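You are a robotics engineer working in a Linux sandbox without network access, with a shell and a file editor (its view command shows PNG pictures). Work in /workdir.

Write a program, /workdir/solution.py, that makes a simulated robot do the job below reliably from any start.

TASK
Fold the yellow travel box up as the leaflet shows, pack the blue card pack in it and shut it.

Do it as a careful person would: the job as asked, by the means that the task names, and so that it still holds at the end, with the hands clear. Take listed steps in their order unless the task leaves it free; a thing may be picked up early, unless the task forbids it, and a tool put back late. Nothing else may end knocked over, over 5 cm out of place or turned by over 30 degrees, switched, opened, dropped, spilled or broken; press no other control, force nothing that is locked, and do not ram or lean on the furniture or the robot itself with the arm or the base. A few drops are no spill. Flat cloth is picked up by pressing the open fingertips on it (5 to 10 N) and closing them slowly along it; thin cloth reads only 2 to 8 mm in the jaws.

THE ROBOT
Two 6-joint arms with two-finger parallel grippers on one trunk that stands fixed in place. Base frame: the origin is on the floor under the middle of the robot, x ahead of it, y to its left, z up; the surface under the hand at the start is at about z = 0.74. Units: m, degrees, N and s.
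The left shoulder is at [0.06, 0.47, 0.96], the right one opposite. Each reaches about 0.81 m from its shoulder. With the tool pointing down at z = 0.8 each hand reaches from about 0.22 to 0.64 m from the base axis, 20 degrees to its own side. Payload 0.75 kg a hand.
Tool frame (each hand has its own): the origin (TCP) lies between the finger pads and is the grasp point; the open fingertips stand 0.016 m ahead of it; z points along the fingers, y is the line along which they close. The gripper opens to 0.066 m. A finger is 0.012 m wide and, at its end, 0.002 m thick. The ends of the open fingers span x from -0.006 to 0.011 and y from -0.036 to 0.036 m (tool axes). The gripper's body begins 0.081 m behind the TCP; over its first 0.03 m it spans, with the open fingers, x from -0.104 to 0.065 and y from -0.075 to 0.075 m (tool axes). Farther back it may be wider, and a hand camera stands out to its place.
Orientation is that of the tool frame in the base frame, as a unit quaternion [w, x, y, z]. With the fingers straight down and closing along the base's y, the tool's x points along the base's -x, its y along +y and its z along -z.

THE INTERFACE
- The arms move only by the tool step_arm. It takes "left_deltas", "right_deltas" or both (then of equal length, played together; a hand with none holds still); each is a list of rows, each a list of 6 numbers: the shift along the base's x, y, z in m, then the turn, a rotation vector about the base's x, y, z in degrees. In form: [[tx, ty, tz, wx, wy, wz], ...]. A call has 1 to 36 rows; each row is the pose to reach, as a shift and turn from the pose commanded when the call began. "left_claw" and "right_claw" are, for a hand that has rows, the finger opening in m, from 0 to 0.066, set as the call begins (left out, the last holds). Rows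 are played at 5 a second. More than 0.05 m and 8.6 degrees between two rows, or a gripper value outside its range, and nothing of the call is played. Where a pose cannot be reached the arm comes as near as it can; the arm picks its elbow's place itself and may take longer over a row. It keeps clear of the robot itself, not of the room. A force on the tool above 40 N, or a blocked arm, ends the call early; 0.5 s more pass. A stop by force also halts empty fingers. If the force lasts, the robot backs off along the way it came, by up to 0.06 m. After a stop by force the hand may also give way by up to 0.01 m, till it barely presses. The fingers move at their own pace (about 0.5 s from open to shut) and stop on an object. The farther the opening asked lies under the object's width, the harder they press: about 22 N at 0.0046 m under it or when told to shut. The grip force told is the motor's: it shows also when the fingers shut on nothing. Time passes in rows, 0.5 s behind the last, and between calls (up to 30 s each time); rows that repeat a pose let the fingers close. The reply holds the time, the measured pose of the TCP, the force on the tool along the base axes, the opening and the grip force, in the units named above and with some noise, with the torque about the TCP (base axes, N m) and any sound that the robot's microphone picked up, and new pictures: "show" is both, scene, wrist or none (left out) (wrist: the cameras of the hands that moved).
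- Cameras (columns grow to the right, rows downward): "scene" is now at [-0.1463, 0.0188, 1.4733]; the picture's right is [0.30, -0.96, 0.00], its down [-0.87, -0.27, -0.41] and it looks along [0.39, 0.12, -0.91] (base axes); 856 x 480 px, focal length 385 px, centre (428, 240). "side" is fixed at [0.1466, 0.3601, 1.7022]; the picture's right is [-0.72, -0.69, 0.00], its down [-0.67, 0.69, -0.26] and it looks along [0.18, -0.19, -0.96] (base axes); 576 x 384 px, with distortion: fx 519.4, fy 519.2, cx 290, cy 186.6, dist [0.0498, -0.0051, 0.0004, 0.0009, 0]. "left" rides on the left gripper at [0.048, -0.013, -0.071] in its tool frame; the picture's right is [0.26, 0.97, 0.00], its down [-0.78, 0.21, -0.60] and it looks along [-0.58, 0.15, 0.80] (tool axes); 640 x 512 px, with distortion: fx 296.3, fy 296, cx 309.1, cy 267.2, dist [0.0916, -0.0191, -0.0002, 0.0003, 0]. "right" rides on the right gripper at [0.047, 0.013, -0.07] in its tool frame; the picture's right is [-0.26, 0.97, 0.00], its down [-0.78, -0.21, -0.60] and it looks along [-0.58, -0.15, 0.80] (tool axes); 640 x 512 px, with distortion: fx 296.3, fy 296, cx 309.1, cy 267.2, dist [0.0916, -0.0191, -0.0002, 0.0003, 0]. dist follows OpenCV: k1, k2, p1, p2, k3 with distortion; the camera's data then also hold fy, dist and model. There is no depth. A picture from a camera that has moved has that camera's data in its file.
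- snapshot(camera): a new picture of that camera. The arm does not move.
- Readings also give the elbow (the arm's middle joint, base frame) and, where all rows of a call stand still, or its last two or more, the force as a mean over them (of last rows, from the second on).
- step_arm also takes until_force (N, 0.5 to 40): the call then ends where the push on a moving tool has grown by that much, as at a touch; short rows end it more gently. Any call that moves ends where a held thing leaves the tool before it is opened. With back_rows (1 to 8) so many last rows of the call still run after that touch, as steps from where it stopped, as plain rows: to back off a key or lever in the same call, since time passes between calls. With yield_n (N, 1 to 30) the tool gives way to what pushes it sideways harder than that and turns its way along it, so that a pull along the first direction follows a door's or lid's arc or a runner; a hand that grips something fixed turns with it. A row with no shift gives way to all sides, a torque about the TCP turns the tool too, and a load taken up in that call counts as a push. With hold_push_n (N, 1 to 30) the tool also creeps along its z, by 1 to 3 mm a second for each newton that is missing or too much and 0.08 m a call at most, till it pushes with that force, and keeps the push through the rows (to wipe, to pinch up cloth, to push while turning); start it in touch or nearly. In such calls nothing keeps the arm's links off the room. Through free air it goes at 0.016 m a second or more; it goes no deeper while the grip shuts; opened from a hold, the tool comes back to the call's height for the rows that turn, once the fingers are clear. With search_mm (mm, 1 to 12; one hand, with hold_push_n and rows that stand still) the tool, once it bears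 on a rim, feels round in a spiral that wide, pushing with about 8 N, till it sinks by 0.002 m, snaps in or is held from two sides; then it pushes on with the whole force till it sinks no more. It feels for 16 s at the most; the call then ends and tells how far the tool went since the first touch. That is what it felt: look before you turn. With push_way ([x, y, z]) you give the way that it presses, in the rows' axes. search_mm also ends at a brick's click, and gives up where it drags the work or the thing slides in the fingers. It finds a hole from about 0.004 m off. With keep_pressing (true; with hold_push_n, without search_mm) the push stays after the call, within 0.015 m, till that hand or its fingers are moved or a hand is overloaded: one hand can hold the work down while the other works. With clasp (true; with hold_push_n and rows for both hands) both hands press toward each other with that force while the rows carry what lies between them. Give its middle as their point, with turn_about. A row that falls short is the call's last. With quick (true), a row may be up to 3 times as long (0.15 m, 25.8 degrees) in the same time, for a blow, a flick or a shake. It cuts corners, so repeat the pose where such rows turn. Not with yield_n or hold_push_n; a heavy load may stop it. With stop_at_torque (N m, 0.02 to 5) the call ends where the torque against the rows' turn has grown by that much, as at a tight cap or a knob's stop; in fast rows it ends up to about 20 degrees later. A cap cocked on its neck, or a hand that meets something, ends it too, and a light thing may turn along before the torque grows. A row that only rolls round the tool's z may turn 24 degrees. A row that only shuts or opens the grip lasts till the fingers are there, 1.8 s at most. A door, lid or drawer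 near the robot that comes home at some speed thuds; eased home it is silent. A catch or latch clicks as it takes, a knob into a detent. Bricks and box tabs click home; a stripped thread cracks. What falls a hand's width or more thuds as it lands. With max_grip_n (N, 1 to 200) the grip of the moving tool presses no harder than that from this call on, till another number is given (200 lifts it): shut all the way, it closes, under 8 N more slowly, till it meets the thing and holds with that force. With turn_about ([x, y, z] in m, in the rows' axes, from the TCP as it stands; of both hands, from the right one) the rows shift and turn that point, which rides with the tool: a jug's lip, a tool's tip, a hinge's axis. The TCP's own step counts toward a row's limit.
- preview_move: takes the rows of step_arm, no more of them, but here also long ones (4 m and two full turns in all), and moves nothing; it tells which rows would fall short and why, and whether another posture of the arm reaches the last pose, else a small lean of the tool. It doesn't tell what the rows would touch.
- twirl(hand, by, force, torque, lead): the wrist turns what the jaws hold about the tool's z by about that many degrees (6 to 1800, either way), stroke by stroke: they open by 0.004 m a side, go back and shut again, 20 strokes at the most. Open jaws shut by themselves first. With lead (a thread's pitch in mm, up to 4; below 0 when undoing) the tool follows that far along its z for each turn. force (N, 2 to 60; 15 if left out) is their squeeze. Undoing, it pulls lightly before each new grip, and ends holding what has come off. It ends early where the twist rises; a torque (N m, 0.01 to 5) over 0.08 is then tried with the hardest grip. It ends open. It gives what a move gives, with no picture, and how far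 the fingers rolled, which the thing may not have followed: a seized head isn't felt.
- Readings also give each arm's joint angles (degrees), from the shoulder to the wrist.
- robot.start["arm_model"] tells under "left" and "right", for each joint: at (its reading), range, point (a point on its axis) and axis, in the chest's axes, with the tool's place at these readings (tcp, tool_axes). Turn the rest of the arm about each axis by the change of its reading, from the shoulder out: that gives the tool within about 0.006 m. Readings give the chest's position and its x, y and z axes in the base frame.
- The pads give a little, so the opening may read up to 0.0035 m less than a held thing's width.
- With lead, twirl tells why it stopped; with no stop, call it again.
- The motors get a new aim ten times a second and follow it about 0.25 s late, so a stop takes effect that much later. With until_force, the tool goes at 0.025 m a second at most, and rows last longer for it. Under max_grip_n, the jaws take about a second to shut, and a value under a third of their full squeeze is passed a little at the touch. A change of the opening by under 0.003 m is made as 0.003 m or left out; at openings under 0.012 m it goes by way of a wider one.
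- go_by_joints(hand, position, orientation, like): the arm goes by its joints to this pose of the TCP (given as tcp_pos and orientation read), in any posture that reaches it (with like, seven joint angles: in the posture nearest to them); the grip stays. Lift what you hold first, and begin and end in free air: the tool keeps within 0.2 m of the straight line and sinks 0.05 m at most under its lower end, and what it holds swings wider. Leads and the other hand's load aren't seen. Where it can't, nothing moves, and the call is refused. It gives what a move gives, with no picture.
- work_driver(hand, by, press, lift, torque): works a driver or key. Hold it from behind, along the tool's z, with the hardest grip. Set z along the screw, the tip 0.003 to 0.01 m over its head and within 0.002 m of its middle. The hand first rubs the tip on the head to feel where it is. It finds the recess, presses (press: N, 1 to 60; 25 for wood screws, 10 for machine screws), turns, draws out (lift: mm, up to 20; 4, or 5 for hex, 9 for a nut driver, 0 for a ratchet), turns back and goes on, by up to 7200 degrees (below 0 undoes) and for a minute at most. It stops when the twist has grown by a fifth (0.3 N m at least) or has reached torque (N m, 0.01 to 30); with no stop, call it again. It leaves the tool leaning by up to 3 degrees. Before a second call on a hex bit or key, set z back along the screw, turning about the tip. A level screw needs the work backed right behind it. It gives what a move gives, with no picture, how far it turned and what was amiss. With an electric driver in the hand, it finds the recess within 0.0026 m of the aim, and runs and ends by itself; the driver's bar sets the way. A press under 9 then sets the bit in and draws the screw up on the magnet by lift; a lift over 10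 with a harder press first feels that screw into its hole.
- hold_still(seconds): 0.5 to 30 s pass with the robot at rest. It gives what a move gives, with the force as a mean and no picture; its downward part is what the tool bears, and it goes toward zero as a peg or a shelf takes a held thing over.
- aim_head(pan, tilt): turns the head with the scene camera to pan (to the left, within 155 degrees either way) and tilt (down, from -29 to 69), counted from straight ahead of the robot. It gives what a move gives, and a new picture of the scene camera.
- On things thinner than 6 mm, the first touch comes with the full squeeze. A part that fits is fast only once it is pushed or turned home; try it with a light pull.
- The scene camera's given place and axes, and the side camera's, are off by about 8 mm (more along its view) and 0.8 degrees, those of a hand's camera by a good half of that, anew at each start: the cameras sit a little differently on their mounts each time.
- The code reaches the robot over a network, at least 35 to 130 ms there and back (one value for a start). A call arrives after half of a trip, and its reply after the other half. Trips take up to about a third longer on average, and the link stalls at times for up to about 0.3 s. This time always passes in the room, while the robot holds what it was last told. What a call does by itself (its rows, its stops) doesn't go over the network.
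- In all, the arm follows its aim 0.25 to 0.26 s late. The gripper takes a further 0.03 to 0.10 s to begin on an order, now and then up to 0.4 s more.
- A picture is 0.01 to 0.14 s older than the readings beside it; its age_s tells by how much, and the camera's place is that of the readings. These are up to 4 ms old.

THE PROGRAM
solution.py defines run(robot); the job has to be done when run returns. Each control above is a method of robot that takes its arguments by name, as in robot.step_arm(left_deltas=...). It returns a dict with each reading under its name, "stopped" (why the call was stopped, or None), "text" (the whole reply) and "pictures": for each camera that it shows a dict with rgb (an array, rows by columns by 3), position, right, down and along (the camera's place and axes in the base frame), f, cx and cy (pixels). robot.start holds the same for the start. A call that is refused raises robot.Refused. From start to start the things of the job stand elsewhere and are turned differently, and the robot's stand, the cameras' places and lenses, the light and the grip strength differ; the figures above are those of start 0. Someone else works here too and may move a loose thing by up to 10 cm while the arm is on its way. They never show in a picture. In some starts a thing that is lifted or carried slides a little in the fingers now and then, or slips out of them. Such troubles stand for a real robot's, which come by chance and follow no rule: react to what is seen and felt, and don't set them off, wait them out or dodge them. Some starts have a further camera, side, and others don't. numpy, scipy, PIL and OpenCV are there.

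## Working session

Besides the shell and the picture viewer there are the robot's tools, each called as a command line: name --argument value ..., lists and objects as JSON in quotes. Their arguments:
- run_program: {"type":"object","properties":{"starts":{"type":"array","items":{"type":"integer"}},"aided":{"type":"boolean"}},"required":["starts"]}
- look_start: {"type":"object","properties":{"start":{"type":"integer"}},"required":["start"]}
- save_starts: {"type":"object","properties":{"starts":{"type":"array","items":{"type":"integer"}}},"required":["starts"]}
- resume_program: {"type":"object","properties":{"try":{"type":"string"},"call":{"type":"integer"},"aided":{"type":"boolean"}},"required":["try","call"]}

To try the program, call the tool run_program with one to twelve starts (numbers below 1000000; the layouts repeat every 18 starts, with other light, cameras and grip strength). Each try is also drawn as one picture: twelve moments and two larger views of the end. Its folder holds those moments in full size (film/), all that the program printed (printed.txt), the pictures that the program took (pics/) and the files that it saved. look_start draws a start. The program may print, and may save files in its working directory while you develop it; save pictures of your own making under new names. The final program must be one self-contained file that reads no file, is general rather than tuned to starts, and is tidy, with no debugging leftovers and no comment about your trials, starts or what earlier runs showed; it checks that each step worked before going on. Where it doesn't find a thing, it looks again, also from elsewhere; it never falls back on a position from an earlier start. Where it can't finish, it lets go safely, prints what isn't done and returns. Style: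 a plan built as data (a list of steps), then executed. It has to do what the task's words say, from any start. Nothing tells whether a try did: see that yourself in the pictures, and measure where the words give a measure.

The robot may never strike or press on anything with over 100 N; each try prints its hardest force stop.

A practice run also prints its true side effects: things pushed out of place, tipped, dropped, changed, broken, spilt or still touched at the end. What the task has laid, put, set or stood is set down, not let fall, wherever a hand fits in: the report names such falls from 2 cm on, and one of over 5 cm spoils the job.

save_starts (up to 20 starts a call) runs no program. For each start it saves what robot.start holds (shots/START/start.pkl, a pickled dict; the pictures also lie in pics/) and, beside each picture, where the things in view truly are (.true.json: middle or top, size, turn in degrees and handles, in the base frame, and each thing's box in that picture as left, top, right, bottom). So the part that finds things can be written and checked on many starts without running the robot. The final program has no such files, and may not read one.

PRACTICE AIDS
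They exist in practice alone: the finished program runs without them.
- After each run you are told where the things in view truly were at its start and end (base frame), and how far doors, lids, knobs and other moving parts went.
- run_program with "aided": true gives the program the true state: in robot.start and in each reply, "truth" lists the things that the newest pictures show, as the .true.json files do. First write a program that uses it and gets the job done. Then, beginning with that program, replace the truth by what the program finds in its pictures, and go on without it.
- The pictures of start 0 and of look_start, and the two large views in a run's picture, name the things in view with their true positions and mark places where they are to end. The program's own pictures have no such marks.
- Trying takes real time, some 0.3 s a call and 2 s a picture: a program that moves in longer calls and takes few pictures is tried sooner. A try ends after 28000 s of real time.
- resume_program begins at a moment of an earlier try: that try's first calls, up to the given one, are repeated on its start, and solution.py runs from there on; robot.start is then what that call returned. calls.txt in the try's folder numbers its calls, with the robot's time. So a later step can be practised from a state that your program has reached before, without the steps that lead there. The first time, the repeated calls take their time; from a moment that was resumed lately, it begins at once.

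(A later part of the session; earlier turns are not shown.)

```bash
cd /workdir; ls src; wc -l src/*; cat src/50_job.py
```

```text
10_geometry.py
20_box.py
30_vision.py
35_things.py
38_room.py
40_motion.py
45_bench.py
50_job.py
60_plan.py
   183 src/10_geometry.py
   120 src/20_box.py
   354 src/30_vision.py
    87 src/35_things.py
    58 src/38_room.py
   205 src/40_motion.py
   333 src/45_bench.py
   743 src/50_job.py
   117 src/60_plan.py
  2200 total


# ---------------------------------------------------------------- the job

@dataclass
class Spot:
    """A place for the box, unless the leaflet would leave less than a gap there, or less room from the box's middle."""
    x: float
    y: float
    gap: float = 0.027
    room: float = 0


NEAR_SPOT = Spot(0.335, 0.06)
BACK_SPOT = Spot(0.4, 0.03, gap=0.072)
FRONT_SPOT = Spot(0.4, 0.03)
WALL_SPOT = Spot(0.4, 0.03, room=0.168)
CLOSE_SPOT = Spot(0.358, 0.03)
PACK_SPOT = np.array([0.43, -0.29])
# The pack's way in the box's frame: low up to the side wall, up, across it, and down.
CARRY = [Pose(np.array(place) * MM) for place in ((-2, -170, 15), (-2, -140, 62), (-2, 0, 62), (-2, 0, 1))]


@dataclass
class Flap:
    """A flap to be lifted by an edge. The tables go by its crease's angle."""
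    crease: str
    edge: tuple
    out: float
    torque: float
    holds: Holds
    lean: dict
    back: dict
    squeeze: dict
    slide: float = 0
    rub: tuple = ()
    steer: float = 0
    depth: float = 16
    lowest: float = -1
    stirs: dict = field(default_factory=dict)
    width: float = WIDE_OPEN

    def stop(self, angle, flip, lean=None, shift=(0, 0, 0), back=None):
        """The hand's pose and push with the edge swung up by an angle."""
        def table(values):
            return np.interp(angle, list(values), list(values.values()))

        panel, out = PANELS[self.crease], bearing(self.out)
        swing = about(panel.pivot, panel.axis * angle * DEG)
        edge = np.array([*self.edge, 0]) * MM
        lean = (table(self.lean) if lean is None else lean) * DEG
        along, inside = -np.sin(lean) * out - np.cos(lean) * Z, swing.R @ Z
        outward = unit(np.cross(along, swing.R @ np.cross(Z, out)))
        face = along - 0.09 * outward
        face = unit(face - max(0, face @ inside) * inside)
        face = face * -np.sign(face @ swing.R @ out)
        tip = swing(edge + shift) + (table(self.back) if back is None else back) * MM * face
        tip[2] = max(tip[2], self.lowest * MM)
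        lever = np.linalg.norm(np.cross(panel.axis, edge - panel.pivot))
        push = self.torque / lever * np.clip(0.25 + angle / 16, 0, 1) * Z - table(self.squeeze) * out
        return hand_at(tip, pointing(along, flip * outward), flip, self.width), swing.R @ push


@dataclass
class Sweep:
    """A panel to be led round by closed fingers. Spots (mm) and tilts (heading, lean, toward) go from flat to bent."""
    crease: str
    angle: float
    force: float
    spots: list
    tilts: list
    holds: Holds
    dwell: float = 15
    rest: float = 0.6
    stirs: dict = field(default_factory=dict)

    def between(self, values, degrees):
        return np.array([np.interp(degrees, np.linspace(0, self.angle, len(values)), each)
                         for each in np.transpose(values)])

    def spot(self, degrees):
        return np.array([*self.between(self.spots, degrees), 0]) * MM

    def stop(self, belief, degrees, side, variant, push):
        """The pose in which the fingers just touch the panel at an angle, and their push."""
        heading, lean, toward = self.between(self.tilts, degrees) + variant
        poses = fold(belief.frame(), belief.angles() | {self.crease: degrees * DEG})
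        pose = hand_at(poses[self.crease](self.spot(degrees)),
                       belief.frame().R @ attitude(heading * side, lean, toward * side))
        normal, depth = poses[self.crease].R[:, 2], 0
        for name in (name for name in moved_by(self.crease) if poses[name].R[:, 2] @ normal > 0.7):
            local = (poses[name].inverse() @ pose)(CLOSED_FINGERS)
            depth = local[BLANK.label(local) == NAMES.index(name), 2].max(initial=depth)
        pose = Pose(pose.p - (depth + CARD / 2) * normal, pose.R)
        return raised(pose, max(0, belief.frame().p[2] + 3 * MM - pose(CLOSED_FINGERS)[:, 2].min())), push * normal


@dataclass
class Twist:
    """A panel to be pinched at a spot (mm) and led through some sets of angles, the last of which it is to rest at."""
    panel: str
    spot: tuple
    slants: tuple
    path: list
    push: tuple
    holds: Holds
    dwell: float = 15

    def stops(self, belief, grip, first, last, push=0):
        """The hand's poses from one set of angles to another."""
        angles = [belief.angles() | {name: angle * DEG for name, angle in each.items()} for each in (first, last)]
        count = 2 + int(max(abs(angles[1][name] - angles[0][name]) for name in CREASES) / (12 * DEG))
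        stages = [{name: np.interp(share, (0, 1), [each[name] for each in angles]) for name in CREASES}
                  for share in np.linspace(0, 1, count)]
        frame = belief.frame()
        return [(fold(frame, stage)[self.panel] @ grip, push * frame.R @ self.push) for stage in stages]


class Folder(Bench):
    """The robot's skills with this box."""

    def recover(self, creases):
        """After a mishap: backs off, finds the box again, and measures the creases that were being worked."""
        self.withdraw()
        if not self.fit_box(self.picture("scene"), 5 * MM):
            self.locate_box(np.arange(-60, 61, 5))
        for crease in creases:
            self.measure("right" if crease.startswith("right") else "left", crease, self.belief.angle(crease)[0])
        if not self.packed:
            self.locate_pack("scene")

    def survey(self):
        for hand in HANDS:
            self.jump(hand, parking(hand))
        self.leaflet = find_leaflet(self.belief, self.locate_box(np.arange(-180, 180, 4)))
        self.locate_pack("scene")
        self.calibrate_roughly()
        self.leaflet = find_leaflet(self.belief, self.picture("scene"))
        self.locate_pack("scene")

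    def calibrate_roughly(self):
        for hand in HANDS:
            side, frame = SIDE[hand], self.belief.frame()
            spots = [hand_at(frame.p + [0.03, side * away, 0.15], attitude(-20 * side, lean, 100 * side))
                     for away, lean in ((0.05, 10), (0.1, 20), (0.15, 30), (0.2, 35))]
            room = Room(self.surroundings(), self.body(other(hand)))
            pose = self.choose(hand, [(k * MM, [spot], spot) for k, spot in enumerate(spots)], WIDE_OPEN, room)
            self.travel(hand, pose, WIDE_OPEN, show="wrist")
            view = self.picture(hand)
            self.belief.fit(view, self.belief.finger_edges)
            if not self.fit_box(view, 0):
                raise Failed("the box is not where it was")
            self.park(hand)

    def calibrate(self):
        for hand in HANDS:
            side = SIDE[hand]
            for point, R in (((-10, 130, 70), attitude(-90 * side, 25, 80 * side)),
                             ((40, 120, 60), attitude(0, 35, 80 * side)),
                             ((0, 130, 70), attitude(-170 * side, 10, 90 * side))):
                self.travel(hand, self.belief.frame() @ hand_at(np.array(point) * [1, side, 1] * MM, R), WIDE_OPEN,
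                            show="wrist")
                self.look(hand, 0)

    def find_pack_below(self, hand, R):
        """Brings the hand over the pack and finds it closely."""
        for _ in range(3):
            self.travel(hand, hand_at(self.pack.p + 0.1 * Z, R), WIDE_OPEN, show="wrist")
            if self.locate_pack(hand):
                return
        raise Failed("the pack is never where it was")

    def clear_pack(self):
        """Slides the pack aside under the closed fingers."""
        hand, R = "right", attitude(30, 10, -90)
        self.find_pack_below(hand, R)
        start, end = (hand_at([*place[:2], TABLE_Z + 24 * MM], R) for place in (self.pack.p, PACK_SPOT))
        self.move({hand: [raised(start, 0.03)]}, grip={hand: 0})
        rise, pull = self.touch_down({hand: start}, 6)[hand], 2 * unit(end.p - start.p) - 6 * Z
        self.move({hand: [(raised(start, rise), pull), (raised(end, rise), pull), (raised(end, rise), -4 * Z)]},
                  speed=0.06)
        self.move({hand: [raised(end, 0.01), raised(end, 0.07)]})
        self.move({hand: [raised(end, 0.09)]}, grip={hand: WIDE_OPEN}, pause=2, show="wrist")
        self.locate_pack(hand)

    def pack_is_clear(self):
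        return np.linalg.norm(self.pack.p[:2] - PACK_SPOT) < 0.04

    def limit(self, spot):
        """How far out the leaflet lets the box's middle lie."""
        cloud = np.vstack([pose(PANEL_CLOUDS[name]) for name, pose in fold(Pose(), self.belief.angles()).items()])
        foot = self.leaflet[np.abs(self.leaflet[:, 1] - spot.y) < 0.15, 0].min(initial=1)
        return foot - max(spot.room, (cloud @ [1, 0, -0.15]).max() + spot.gap)

    def frame_at(self, spot):
        return Pose([min(spot.x, self.limit(spot)), spot.y, self.belief.frame().p[2]])

    def lies_at(self, spot, slack=1.0):
        shift, turned = self.belief.frame().gap(self.frame_at(spot))
        clear = self.belief.frame().p[0] < self.limit(spot) + 9 * MM
        return shift < slack * 15 * MM and turned < slack * 5 * DEG and clear

    def drag_box(self, spot):
        """Slides the box to a spot, square to the robot, under the closed fingers of both hands."""
        def spots(hand):
            if self.belief.angle(hand + " outer")[0] < 5:
                return [(0, 150, 1), (0, 115, 1), (140, 95, 1)][:3 if self.belief.angle("back")[0] < 5 else 2]
            return [(-10, 86.5, 48)] if self.belief.angle(hand + " top")[0] > 80 else [(-20, 55, 1), (0, 55, 1)]

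        self.let_go()
        self.park("right")
        frame, goal, grips = self.belief.frame(), self.frame_at(spot), {}
        frames, lifts = [frame.toward(goal, share) for share in (0, 0, 0.5, 1, 1)], (0.04, 0, 0, 0, 0.07)
        rooms = [Room(self.surroundings(), box_cloud(each, self.belief.angles())) for each in frames]
        for hand in HANDS:
            ways, beside = [], Room(arm=[frame(grip(gripper_cloud(0))) for grip in grips.values()])
            for (k, (u, v, w)), (cost, R) in product(enumerate(spots(hand)), pressing_attitudes(hand)):
                grip = hand_at(np.array([u, v * SIDE[hand], w]) * MM, R)
                if beside.clearance(frame(grip(gripper_cloud(0, False)))) > 15 * MM:
                    ways.append((cost + k * 2 * MM,
                                 [raised(each @ grip, lift) for each, lift in zip(frames, lifts)], grip))
            grips[hand] = self.choose(hand, ways, 0, rooms)
            self.travel(hand, raised(frame @ grips[hand], 0.04), 0, show="wrist")
            self.look(hand)
        frame = self.belief.frame()
        frames = [frame.toward(goal, share) for share in np.linspace(0, 1, 5)]
        paths = {}
        for hand, rise in self.touch_down({hand: frame @ grip for hand, grip in grips.items()}, 8).items():
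            grip = raised(grips[hand], rise)
            pull = 2.5 * unit((goal @ grip).p - (frame @ grip).p) - 8 * Z
            paths[hand] = [(each @ grip, pull) for each in frames] + [(goal @ grip, -8 * Z)]
        self.move(paths, speed=0.05, spin=15)
        self.move({hand: [raised(self.aim(hand), 4 * MM), raised(self.aim(hand), 0.07)] for hand in HANDS},
                  show="wrist")
        self.belief.place(*goal.p[:2], 0, 10 * MM, 4 * DEG)
        for hand in HANDS:
            self.look(hand, 0)

    def plan_lift(self, hand, flap, angles, *entry):
        """Picks the way round for the hand, which comes in by `entry`. Also gives what the other hand must avoid."""
        frame, ways = self.belief.frame(), []
        for flip in (1, -1):
            poses = [frame @ flap.stop(angle, flip, *more)[0] for angle, *more in [*entry, *zip(angles)]]
            middle = frame(np.array([np.mean(flap.holds.us), np.mean(flap.holds.vs), 0]) * MM)
            ways.append((4 * MM * (poses[0].R[:, 0] @ (middle - poses[0].p) < 0), poses, (flip, poses)))
        flip, poses = self.choose(hand, ways, flap.width,
                                  Room(self.surroundings(), self.box(but=moved_by(flap.crease))))
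        return flip, [self.sweep(hand, poses, flap.width)] + [self.box({flap.crease: angle}) for angle in angles]

    def swing_up(self, hand, flap, flip, first, last, dwell):
        """Swings a flap up from one angle to another, holds it there a while and lets it spring back."""
        def stop(angle):
            pose, push = flap.stop(angle, flip)
            line, out = self.held.p - pose([TIP_X, flip * flap.width / 2, TIP_Z]), bearing(flap.out)
            aside = np.cross(Z, out) * np.clip(line @ np.cross(Z, out) / abs(line @ out), -1, 1)
            return self.on_box(pose, push - flap.steer * min(0, push @ out) * aside)

        for a, b in zip((first, 30, 90, 130), (30, 90, 130, last)):
            a, b = max(a, first), min(b, last)
            if a < b:
                glance = 60 < b < last - 15
                self.move({hand: [stop(each) for each in np.linspace(a, b, 7)]}, speed=0.03, spin=20,
                          show="wrist" if glance else "none")
                if glance:
                    self.belief.expect(flap.crease, b - 4, 8)
                    self.fit_box(self.picture(hand))
        self.take(self.robot.hold_still(seconds=dwell))
        rest = 4 + (0.44 + 0.0065 * dwell) * last
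        self.belief.expect_all({flap.crease: rest} | flap.stirs)
        self.move({hand: [self.on_box(flap.stop(each, flip)[0]) for each in np.linspace(last, max(5, rest - 16), 6)]},
                  speed=0.06)
        self.move({hand: [drawn_back(self.aim(hand), (flap.depth + 24) * MM)]}, show="wrist")
        self.measure(hand, flap.crease, rest)

    def raise_flap(self, hand, flap, angles, dwell):
        """Reaches under a flap that stands off the table, and swings it up to the first angle there is room for."""
        first, shift = self.belief.angle(flap.crease)[0] - 10, flap.depth * MM * bearing(flap.out)
        for angle in angles:
            try:
                flip, obstacles = self.plan_lift(hand, flap, np.linspace(first, angle, 6), (first, None, shift))
                self.hold(other(hand), flap.holds, *obstacles)
                break
            except NoRoom:
                if angle == angles[-1]:
                    raise
        outside = flap.stop(first, flip, shift=shift)[0]
        self.travel(hand, self.belief.frame() @ raised(outside, 20 * MM), flap.width, show="wrist")
        self.look(hand)
        for pose in (raised(outside, 3 * MM), flap.stop(first, flip)[0]):
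            self.move({hand: [self.on_box(pose)]}, speed=0.03)
        self.swing_up(hand, flap, flip, first, angle, dwell)

    def tip_and_raise(self, hand, flap, angle, dwell):
        """While the other hand tips the box back by its lid, a fingertip slips under a flap; then it swings it up."""
< truncated lines 315-501 >
...75)]}, show="wrist")
        if self.tabs_clicked():
            self.trust_wall(hand)
        else:
            self.measure_wall(hand)

    def measure_wall(self, hand):
        """A rolled wall either stands or has sprung back half open."""
        for outer, top, inner in ((90, 90, 90), (51, 58, 50)):
            self.belief.expect_all({hand + " top": top, hand + " inner": inner})
            with suppress(Failed):
                self.measure(hand, hand + " outer", outer)
                if self.belief.angle(hand + " outer")[0] > outer - 10:
                    return

    def tabs_clicked(self):
        return self.clicks >= 2

    def trust_wall(self, hand):
        """From now on a side wall stays square; once both do, so do the front and the back."""
        self.belief.lock(*[f"{hand} {name}" for name in ("outer", "top", "inner", "front ear", "back ear")])
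        if other(hand) + " outer" in self.belief.locked:
            self.belief.lock("front", "back")

    def load_pack(self):
        """Lifts the pack over the side wall, sets it down on the box's floor and sees that it lies there."""
        hand = "right"
        self.let_go()
        self.park(other(hand))
        self.find_pack_below(hand, attitude(0, 8, 180))
        if self.pack_is_in():
            return
        grip = self.plan_carry(hand)
        self.travel(hand, raised(self.pack @ grip, 0.05), WIDE_OPEN, show="wrist")
        if not self.locate_pack(hand):
            raise Failed("the pack has been moved")
        self.move({hand: [self.pack @ grip]}, speed=0.06)
        self.grip(hand, 0, 5)
        self.carry(hand, grip)
        self.move({hand: [drawn_back(self.aim(hand), 0.08)]}, show="wrist")
        self.look(hand)
        self.locate_pack(hand)

    def plan_carry(self, hand):
        """The hand's pose on the pack that is best all the way into the box."""
        places, ways = [self.pack] + [self.belief.frame() @ stage for stage in CARRY], []
        for heading, lean in product((0, 180), (8, 13, 18, 21)):
            grip = hand_at(np.array([-12, 0, 6]) * MM, attitude(heading, lean, 180))
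            ways.append((lean * 0.2 * MM, [place @ grip for place in places], grip))
        return self.choose(hand, ways, WIDE_OPEN, Room(self.box(), self.leaflet, ROBOT_PLATE), 3 * MM, True)

    def carry(self, hand, grip):
        """Carries the pack stage by stage, and sees after each how it sits in the fingers and where the box is.
        If either is amiss, it sets the pack down at the last place that was safe."""
        safe = self.pack
        try:
            self.carrying = self.has_pack(hand)
            if not self.carrying:
                raise Failed("the fingers have missed the pack")
            self.move({hand: [raised(self.aim(hand), 0.015)]}, speed=0.05)
            for stage in CARRY[:-1]:
                self.move({hand: [self.on_box(stage @ grip)]}, show="wrist")
                view, frame = self.picture(hand), self.belief.frame()
                if not self.fit_box(view) or frame.gap(self.belief.frame())[0] > 15 * MM:
                    raise Failed("the box is not where it was")
                safe = self.belief.frame() @ stage
                score, pack = find_held_pack(self.belief, view, self.tool(hand) @ grip.inverse())
                grip = pack.inverse() @ self.tool(hand)
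                if score < 0.85 or grip(TIP_Z * Z)[2] > 16 * MM:
                    raise Failed("the pack has slid in the fingers")
            safe = self.belief.frame() @ CARRY[-1]
        finally:
            self.carrying = False
            self.set_down(hand, Pose([*safe.p[:2], TABLE_Z + CARD], safe.R) @ grip)

    def has_pack(self, hand):
        return 0.045 < self.arms[hand].width < 0.06

    def set_down(self, hand, pose):
        """Lowers the pack toward a pose of the hand until it rests, however it hangs, and opens the fingers."""
        if self.has_pack(hand):
            above = max(0, self.aim(hand).p[2] - pose.p[2])
            self.move({hand: [raised(pose, above)]})
            for height in np.linspace(above, 0, 2 + int(above / (9 * MM)))[1:]:
                self.move({hand: [(raised(pose, height), -3 * Z)]}, speed=0.04)
                if self.tool(hand).p[2] > self.aim(hand).p[2] + 2 * MM:
                    break
            self.move({hand: [self.tool(hand)]})
        self.grip(hand, WIDE_OPEN)

    def pack_is_in(self):
        u, v, _ = self.belief.frame().inverse()(self.pack.p)
        self.packed = -16 * MM < u < 24 * MM and abs(v) < 50 * MM
        return self.packed

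    def squeeze_wing(self, hand, holds):
        """Slides the open fingers over the lid's edge, so that one tips the wing in, and squeezes it toward the lid."""
        side, gap, ways = SIDE[hand], 21 - 2 * self.attempt, []

        def stop(way, v, ahead, push=0):
            slant, flip = way
            lid = self.belief.poses()["lid"]
            grip = hand_at(np.array([175, v * side, ahead]) * MM, pointing(bearing(-side * (90 + slant)), flip * Z))
            return lid @ grip, lid.R @ (-side * push * Y)

        path = [(118, 4), (100, 5, 0.5), (90, 11, 2), (80, 13, 3.5), (64, 13, 3), (44, gap / 2, 2)]
        for way in product((15, 5, 25), (1, -1)):
            poses = [stop(way, *row)[0] for row in [(170, 4)] + path]
            ways.append((abs(way[0] - 15) * 0.1 * MM, poses, (way, poses)))
        way, poses = self.choose(hand, ways, 0.05, Room(self.surroundings(), self.box(but=moved_by("lid"))))
        self.hold(other(hand), holds, self.sweep(hand, poses, 0.05), self.box({hand + " wing": 150}))
        self.travel(hand, poses[0], 0.032, show="wrist")
        self.look(hand)
        self.move({hand: [stop(way, *path[0])]})
        for part in (path[:3], path[3:5]):
            self.move({hand: [stop(way, *row) for row in part]}, speed=0.03)
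        self.move({hand: [stop(way, *path[5])]}, speed=0.02, grip={hand: gap * MM}, pause=2)
        self.take(self.robot.hold_still(seconds=15))
        self.move({hand: [stop(way, 46, 20)]}, grip={hand: 0.056}, speed=0.03, pause=1)
        self.belief.expect(hand + " wing", 86, 6)
        self.move({hand: [stop(way, 150, 20)]}, show="wrist")
        self.measure(hand, hand + " wing", 86)

    def tuck_in(self, hand):
        """With the other hand behind the box, two fingers astride the lid's front edge lead the tuck flap in and
        press the lid shut."""
        back, side, width, reach = other(hand), SIDE[hand], 42 * MM, 31 * MM
        self.let_go()

        def stop(way, lid, tuck, force=0, opening=width, shift=(0, 0, 0)):
            flip, aside = way
            poses = fold(Pose(), {"back": 90 * DEG, "lid": lid * DEG, "tuck": tuck * DEG})
            behind = np.sqrt(width ** 2 - (reach * np.sin(tuck * DEG)) ** 2) - reach * np.cos(tuck * DEG)
            front = poses["tuck"]([0.2127 + reach, -10 * MM * side, -CARD / 2])
            rear = poses["lid"]([0.2127 - behind, -10 * MM * side, -CARD / 2 - 1 * MM])
            lean = max(0, np.arcsin(unit(rear - front)[2]) / DEG)
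            pose = hand_at(front + np.array(shift) * MM, turn(-side * aside * DEG * X) @ attitude(flip * 90, lean, 180),
                           flip, width)
            pose = pose @ Pose([0, flip * (opening - width) / 2, 0])
            return self.on_box(pose, force * poses["tuck"].R[:, 2] + 1.5 * poses["lid"].R[:, 2] * (force > 0))

        def pressing(lid, lean, opening=width, force=2):
            flip, aside = way
            rear = fold(Pose(), {"back": 90 * DEG, "lid": lid * DEG})["lid"]([0.175, -10 * MM * side, -CARD / 2])
            R = turn(-side * aside * DEG * X) @ attitude(flip * 90, lean, 180)
            return self.on_box(hand_at(rear, R, -flip, opening), -force * Z)

        lid, tuck = self.belief.angle("lid")[0], self.belief.angle("tuck")[0]
        path = [(lid, tuck, 0, width, (-3, 0, 14)), (lid, tuck, 0), (lid + 5, tuck + 15, 1), (50, 82, 3), (57, 96, 3),
                (61, 104, 3), (64, 106, 3), (71, 104, 3)]
        ways = []
        for way in product((1, -1), (10, 20, 0)):
            poses = [stop(way, *row)[0] for row in path]
            ways.append((abs(way[1] - 10) * 0.1 * MM, poses, (way, poses)))
        way, poses = self.choose(hand, ways, WIDE_OPEN, Room(self.surroundings(), self.box(but=moved_by("lid"))))
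        ways = []
        for heading, lean, toward in product((-40, -20, 60, -120), (35, 45), (50, 65)):
            pose = hand_at(np.array([60.5, -10 * side, 36]) * MM, attitude(-heading * side, lean, -toward * side))
            ways.append((0, [self.belief.frame() @ pose], pose))
        brace = self.choose(back, ways, 0, Room(self.surroundings(), self.box(), arm=self.sweep(hand, poses, width)))
        self.park(hand)
        self.travel(back, self.belief.frame() @ Pose(brace.p + [0.015, 0, 0.015], brace.R), 0, show="wrist")
        self.look(back)
        self.move({back: [self.on_box(brace)]}, speed=0.04)
        self.travel(hand, raised(poses[0], 0.03), width, show="wrist")
        self.look(hand)
        self.move({hand: [stop(way, *row) for row in path[:2]]}, speed=0.04)
        more = {each: np.zeros(3) for each in HANDS}
        for part in (path[2:4], path[4:5], path[5:6], path[6:7], path[6:7], path[7:]):
            stops = [stop(way, *row) for row in part]
            self.move({hand: [(pose, push + more[hand]) for pose, push in stops],
                       back: [(self.on_box(brace)[0], more[back] - 0.7 * push * [1, 1, 0]) for _, push in stops]},
                      speed=0.03)
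            for each in HANDS:
                more[each] = more[each] + 0.7 * self.arms[each].lacking()
        self.move({hand: [pressing(72, 18), pressing(74, 8)], back: [self.on_box(brace)]}, speed=0.03)
        self.move({hand: [pressing(74, 8, WIDE_OPEN)]}, grip={hand: WIDE_OPEN}, speed=0.03, pause=1)
        self.move({hand: [pressing(82, 8, WIDE_OPEN), pressing(90, 8, WIDE_OPEN, 6)]}, speed=0.02, pause=3)
        self.take(self.robot.hold_still(seconds=15))
        self.move({hand: [raised(self.aim(hand), 0.004), raised(self.aim(hand), 0.07)],
                   back: [self.on_box(Pose(brace.p + [0.008, 0, 0.004], brace.R)),
                          self.on_box(Pose(brace.p + [0.015, 0, 0.04], brace.R))]}, speed=0.05, show="wrist")
        self.belief.expect("tuck", 90, 4)
        self.measure(hand, "lid", 90)
        if self.belief.angle("lid")[0] < 70:
            self.measure(hand, "tuck", 55)

    def press_lid(self, hand):
        """Presses the closed fingers down on the lid near its front edge, and sees that it stays down."""
        spot = np.array([-35, 10 * SIDE[hand], 47]) * MM
        ways = [(cost, [self.belief.frame() @ hand_at(spot, R)], hand_at(spot, R))
                for cost, R in pressing_attitudes(hand)
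                if abs(R[0, 1]) > 0.9 and abs(R[1, 2]) < 0.1]
        pose = self.choose(hand, ways, 0, Room(self.surroundings(), self.box(), arm=[self.body(other(hand))]))
        self.travel(hand, self.belief.frame() @ raised(pose, 0.06), WIDE_OPEN, show="wrist")
        self.look(hand)
        self.move({hand: [self.on_box(raised(pose, 0.03))]}, grip={hand: 0}, pause=2)
        self.move({hand: [self.on_box(raised(pose, 6 * MM)), self.on_box(pose, -(6 + 2 * self.attempt) * Z)]},
                  speed=0.03, pause=30)
        self.move({hand: [self.on_box(raised(pose, 2 * MM)), self.on_box(raised(pose, 0.03))]})
        self.move({hand: [self.on_box(raised(pose, 0.07))]}, grip={hand: WIDE_OPEN}, pause=2, show="wrist")
        self.measure(hand, "lid", 90)
        if not self.meets({"lid": (77, 100)}):
            raise Failed("the lid stands ajar")


WING = Flap("left wing", (160, 120.5), 90, 0.08, Holds((170, 150, 135), (0, 20, -25, -50)),
            lean={0: 35}, back={0: 5, 15: 8}, squeeze={10: 3, 30: 1.5}, slide=22, rub=(13, 9))
BACK = Flap("back", (165, 82.8), 90, 0.19, Holds((0, -20, -40), (0, -20, -40, -60)),
            lean={0: 52}, back={0: 1, 10: 8, 25: 13, 45: 18}, squeeze={15: 1.5, 60: 0.5}, depth=50, lowest=2)
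FRONT = Flap("front", (-102, 62), 180, 0.19, Holds((20, 33, 10), (0, -15, -30, -45, -60)),
             lean={0: 28, 40: 25, 70: 25, 153: 42}, back={0: 10, 80: 11}, squeeze={5: 3, 25: 1.5, 50: 0}, steer=0.7,
             stirs={"left front ear": -13, "right front ear": -13})

BESIDE_FLOOR = Holds((-12, -24, 0), (-110, -120, -130, -150), 0.05)
BACK_OVER = Sweep("back", 158, 2, [(180, 70), (180, 70), (130, 68)], [(160, 58, 105), (160, 55, 72), (168, 50, 66)],
                  BESIDE_FLOOR, rest=0.57,
                  stirs={"lid": 7, "front": 78, "left back ear": -11, "right back ear": -11, "left wing": 14})
BACK_HALF = Sweep("back", 118, 2, [(180, 70), (180, 70), (160, 69)], [(160, 58, 105), (160, 56, 80), (164, 52, 69)],
                  BESIDE_FLOOR, rest=0.57)
FRONT_NUDGE = Sweep("front", 96, 3, [(-92, 50)] * 2, [(-80, 25, 120)] * 2,
                    Holds((0, -15, 15, -30), (20, 0, -25, -45, -65, -115, -140)), 1, 0.92)


def lid_back(angle):
    return Twist("lid", (122, 64), (35, 25, 45),
                 [{"back": 92, "lid": 0}, {"back": 92, "lid": -angle}, {"back": 91, "lid": -0.55 * angle}],
                 (-4, 0, 0), Holds((-20, -35, -5), (0, 25, -25, 45, -45)), 5)


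FLOOR_FRONT = Holds((-20, -35), (45, 60, -45, -60))
TUCK = Twist("tuck", (236, 60), (28, 22), [{"tuck": 92}, {"tuck": 48}], (0, 0, 0), FLOOR_FRONT, 1)
LID_DOWN = Twist("tuck", (236, 60), (18, 12, 25), [{"lid": 52}, {"lid": 28}], (0, 0, -4), None, 10)


def wing(hand):
    return Twist(hand + " wing", (175, 103), (42, 45, 38, 52, 58), [{hand + " wing": 85}, {hand + " wing": 45}],
                 (0, 0, 0), FLOOR_FRONT, 5)


def ear(hand, wall):
    side, way = SIDE[hand], {"front": -1, "back": 1}[wall]
    spots = [(way * u, side * v) for u, v in ((64, 130), (74, 129), (68, 129))]
    tilts = {"front": [(-25, 46, 104), (0, 48, 108), (20, 45, 85)],
             "back": [(-50, 45, 78), (-40, 45, 90), (5, 47, 110)]}[wall]
    holds = Holds((0, -15, 15, -30), (0, 20, -25, -45, -65)).on(side)
    return Sweep(f"{hand} {wall} ear", 148, 1.2, spots, tilts, holds)


def side_flap(hand):
    side = SIDE[hand]
    return Flap(hand + " outer", (-8, 187.5 * side), 90 * side, 0.13,
                Holds((-15, -25, 0, 15), (0, -20, -30, -40)).on(side),
                lean={0: 30}, back={0: 6, 35: 9, 80: 14}, squeeze={10: 3, 30: 2, 60: 0}, slide=-16 * side, rub=(6, 5),
                width=0.056)


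# The inner fingertip's way in rolling a side wall over: v, w (mm), lean, opening (mm), push along v and w (N).
ROLL_OVER = [(92, 82, 30, 50, -2.5, 0), (73, 79, 30, 50, -2.5, -1.5), (61, 68, 30, 50, -1.5, -2.5),
             (57, 59, 30, 50, 0, -3)]
ROLL_AGAIN = [(100, 68, 32, 66, 0, 0), (85, 63, 32, 66, 0, 0), (62, 62, 32, 66, -1, 0), (47, 64, 30, 66, -2.5, 0)]
FOLD_DOWN = [(54, 49, 22, 42, 0, -3), (55, 39, 13, 38, 0, -3), (60, 28, 9, 33, 0, -2.5), (66, 18, 6, 27, 0, -2),
             (73, 11, 3, 19, 0, -1), (85, 9, 0, 6, 0, 0)]
```

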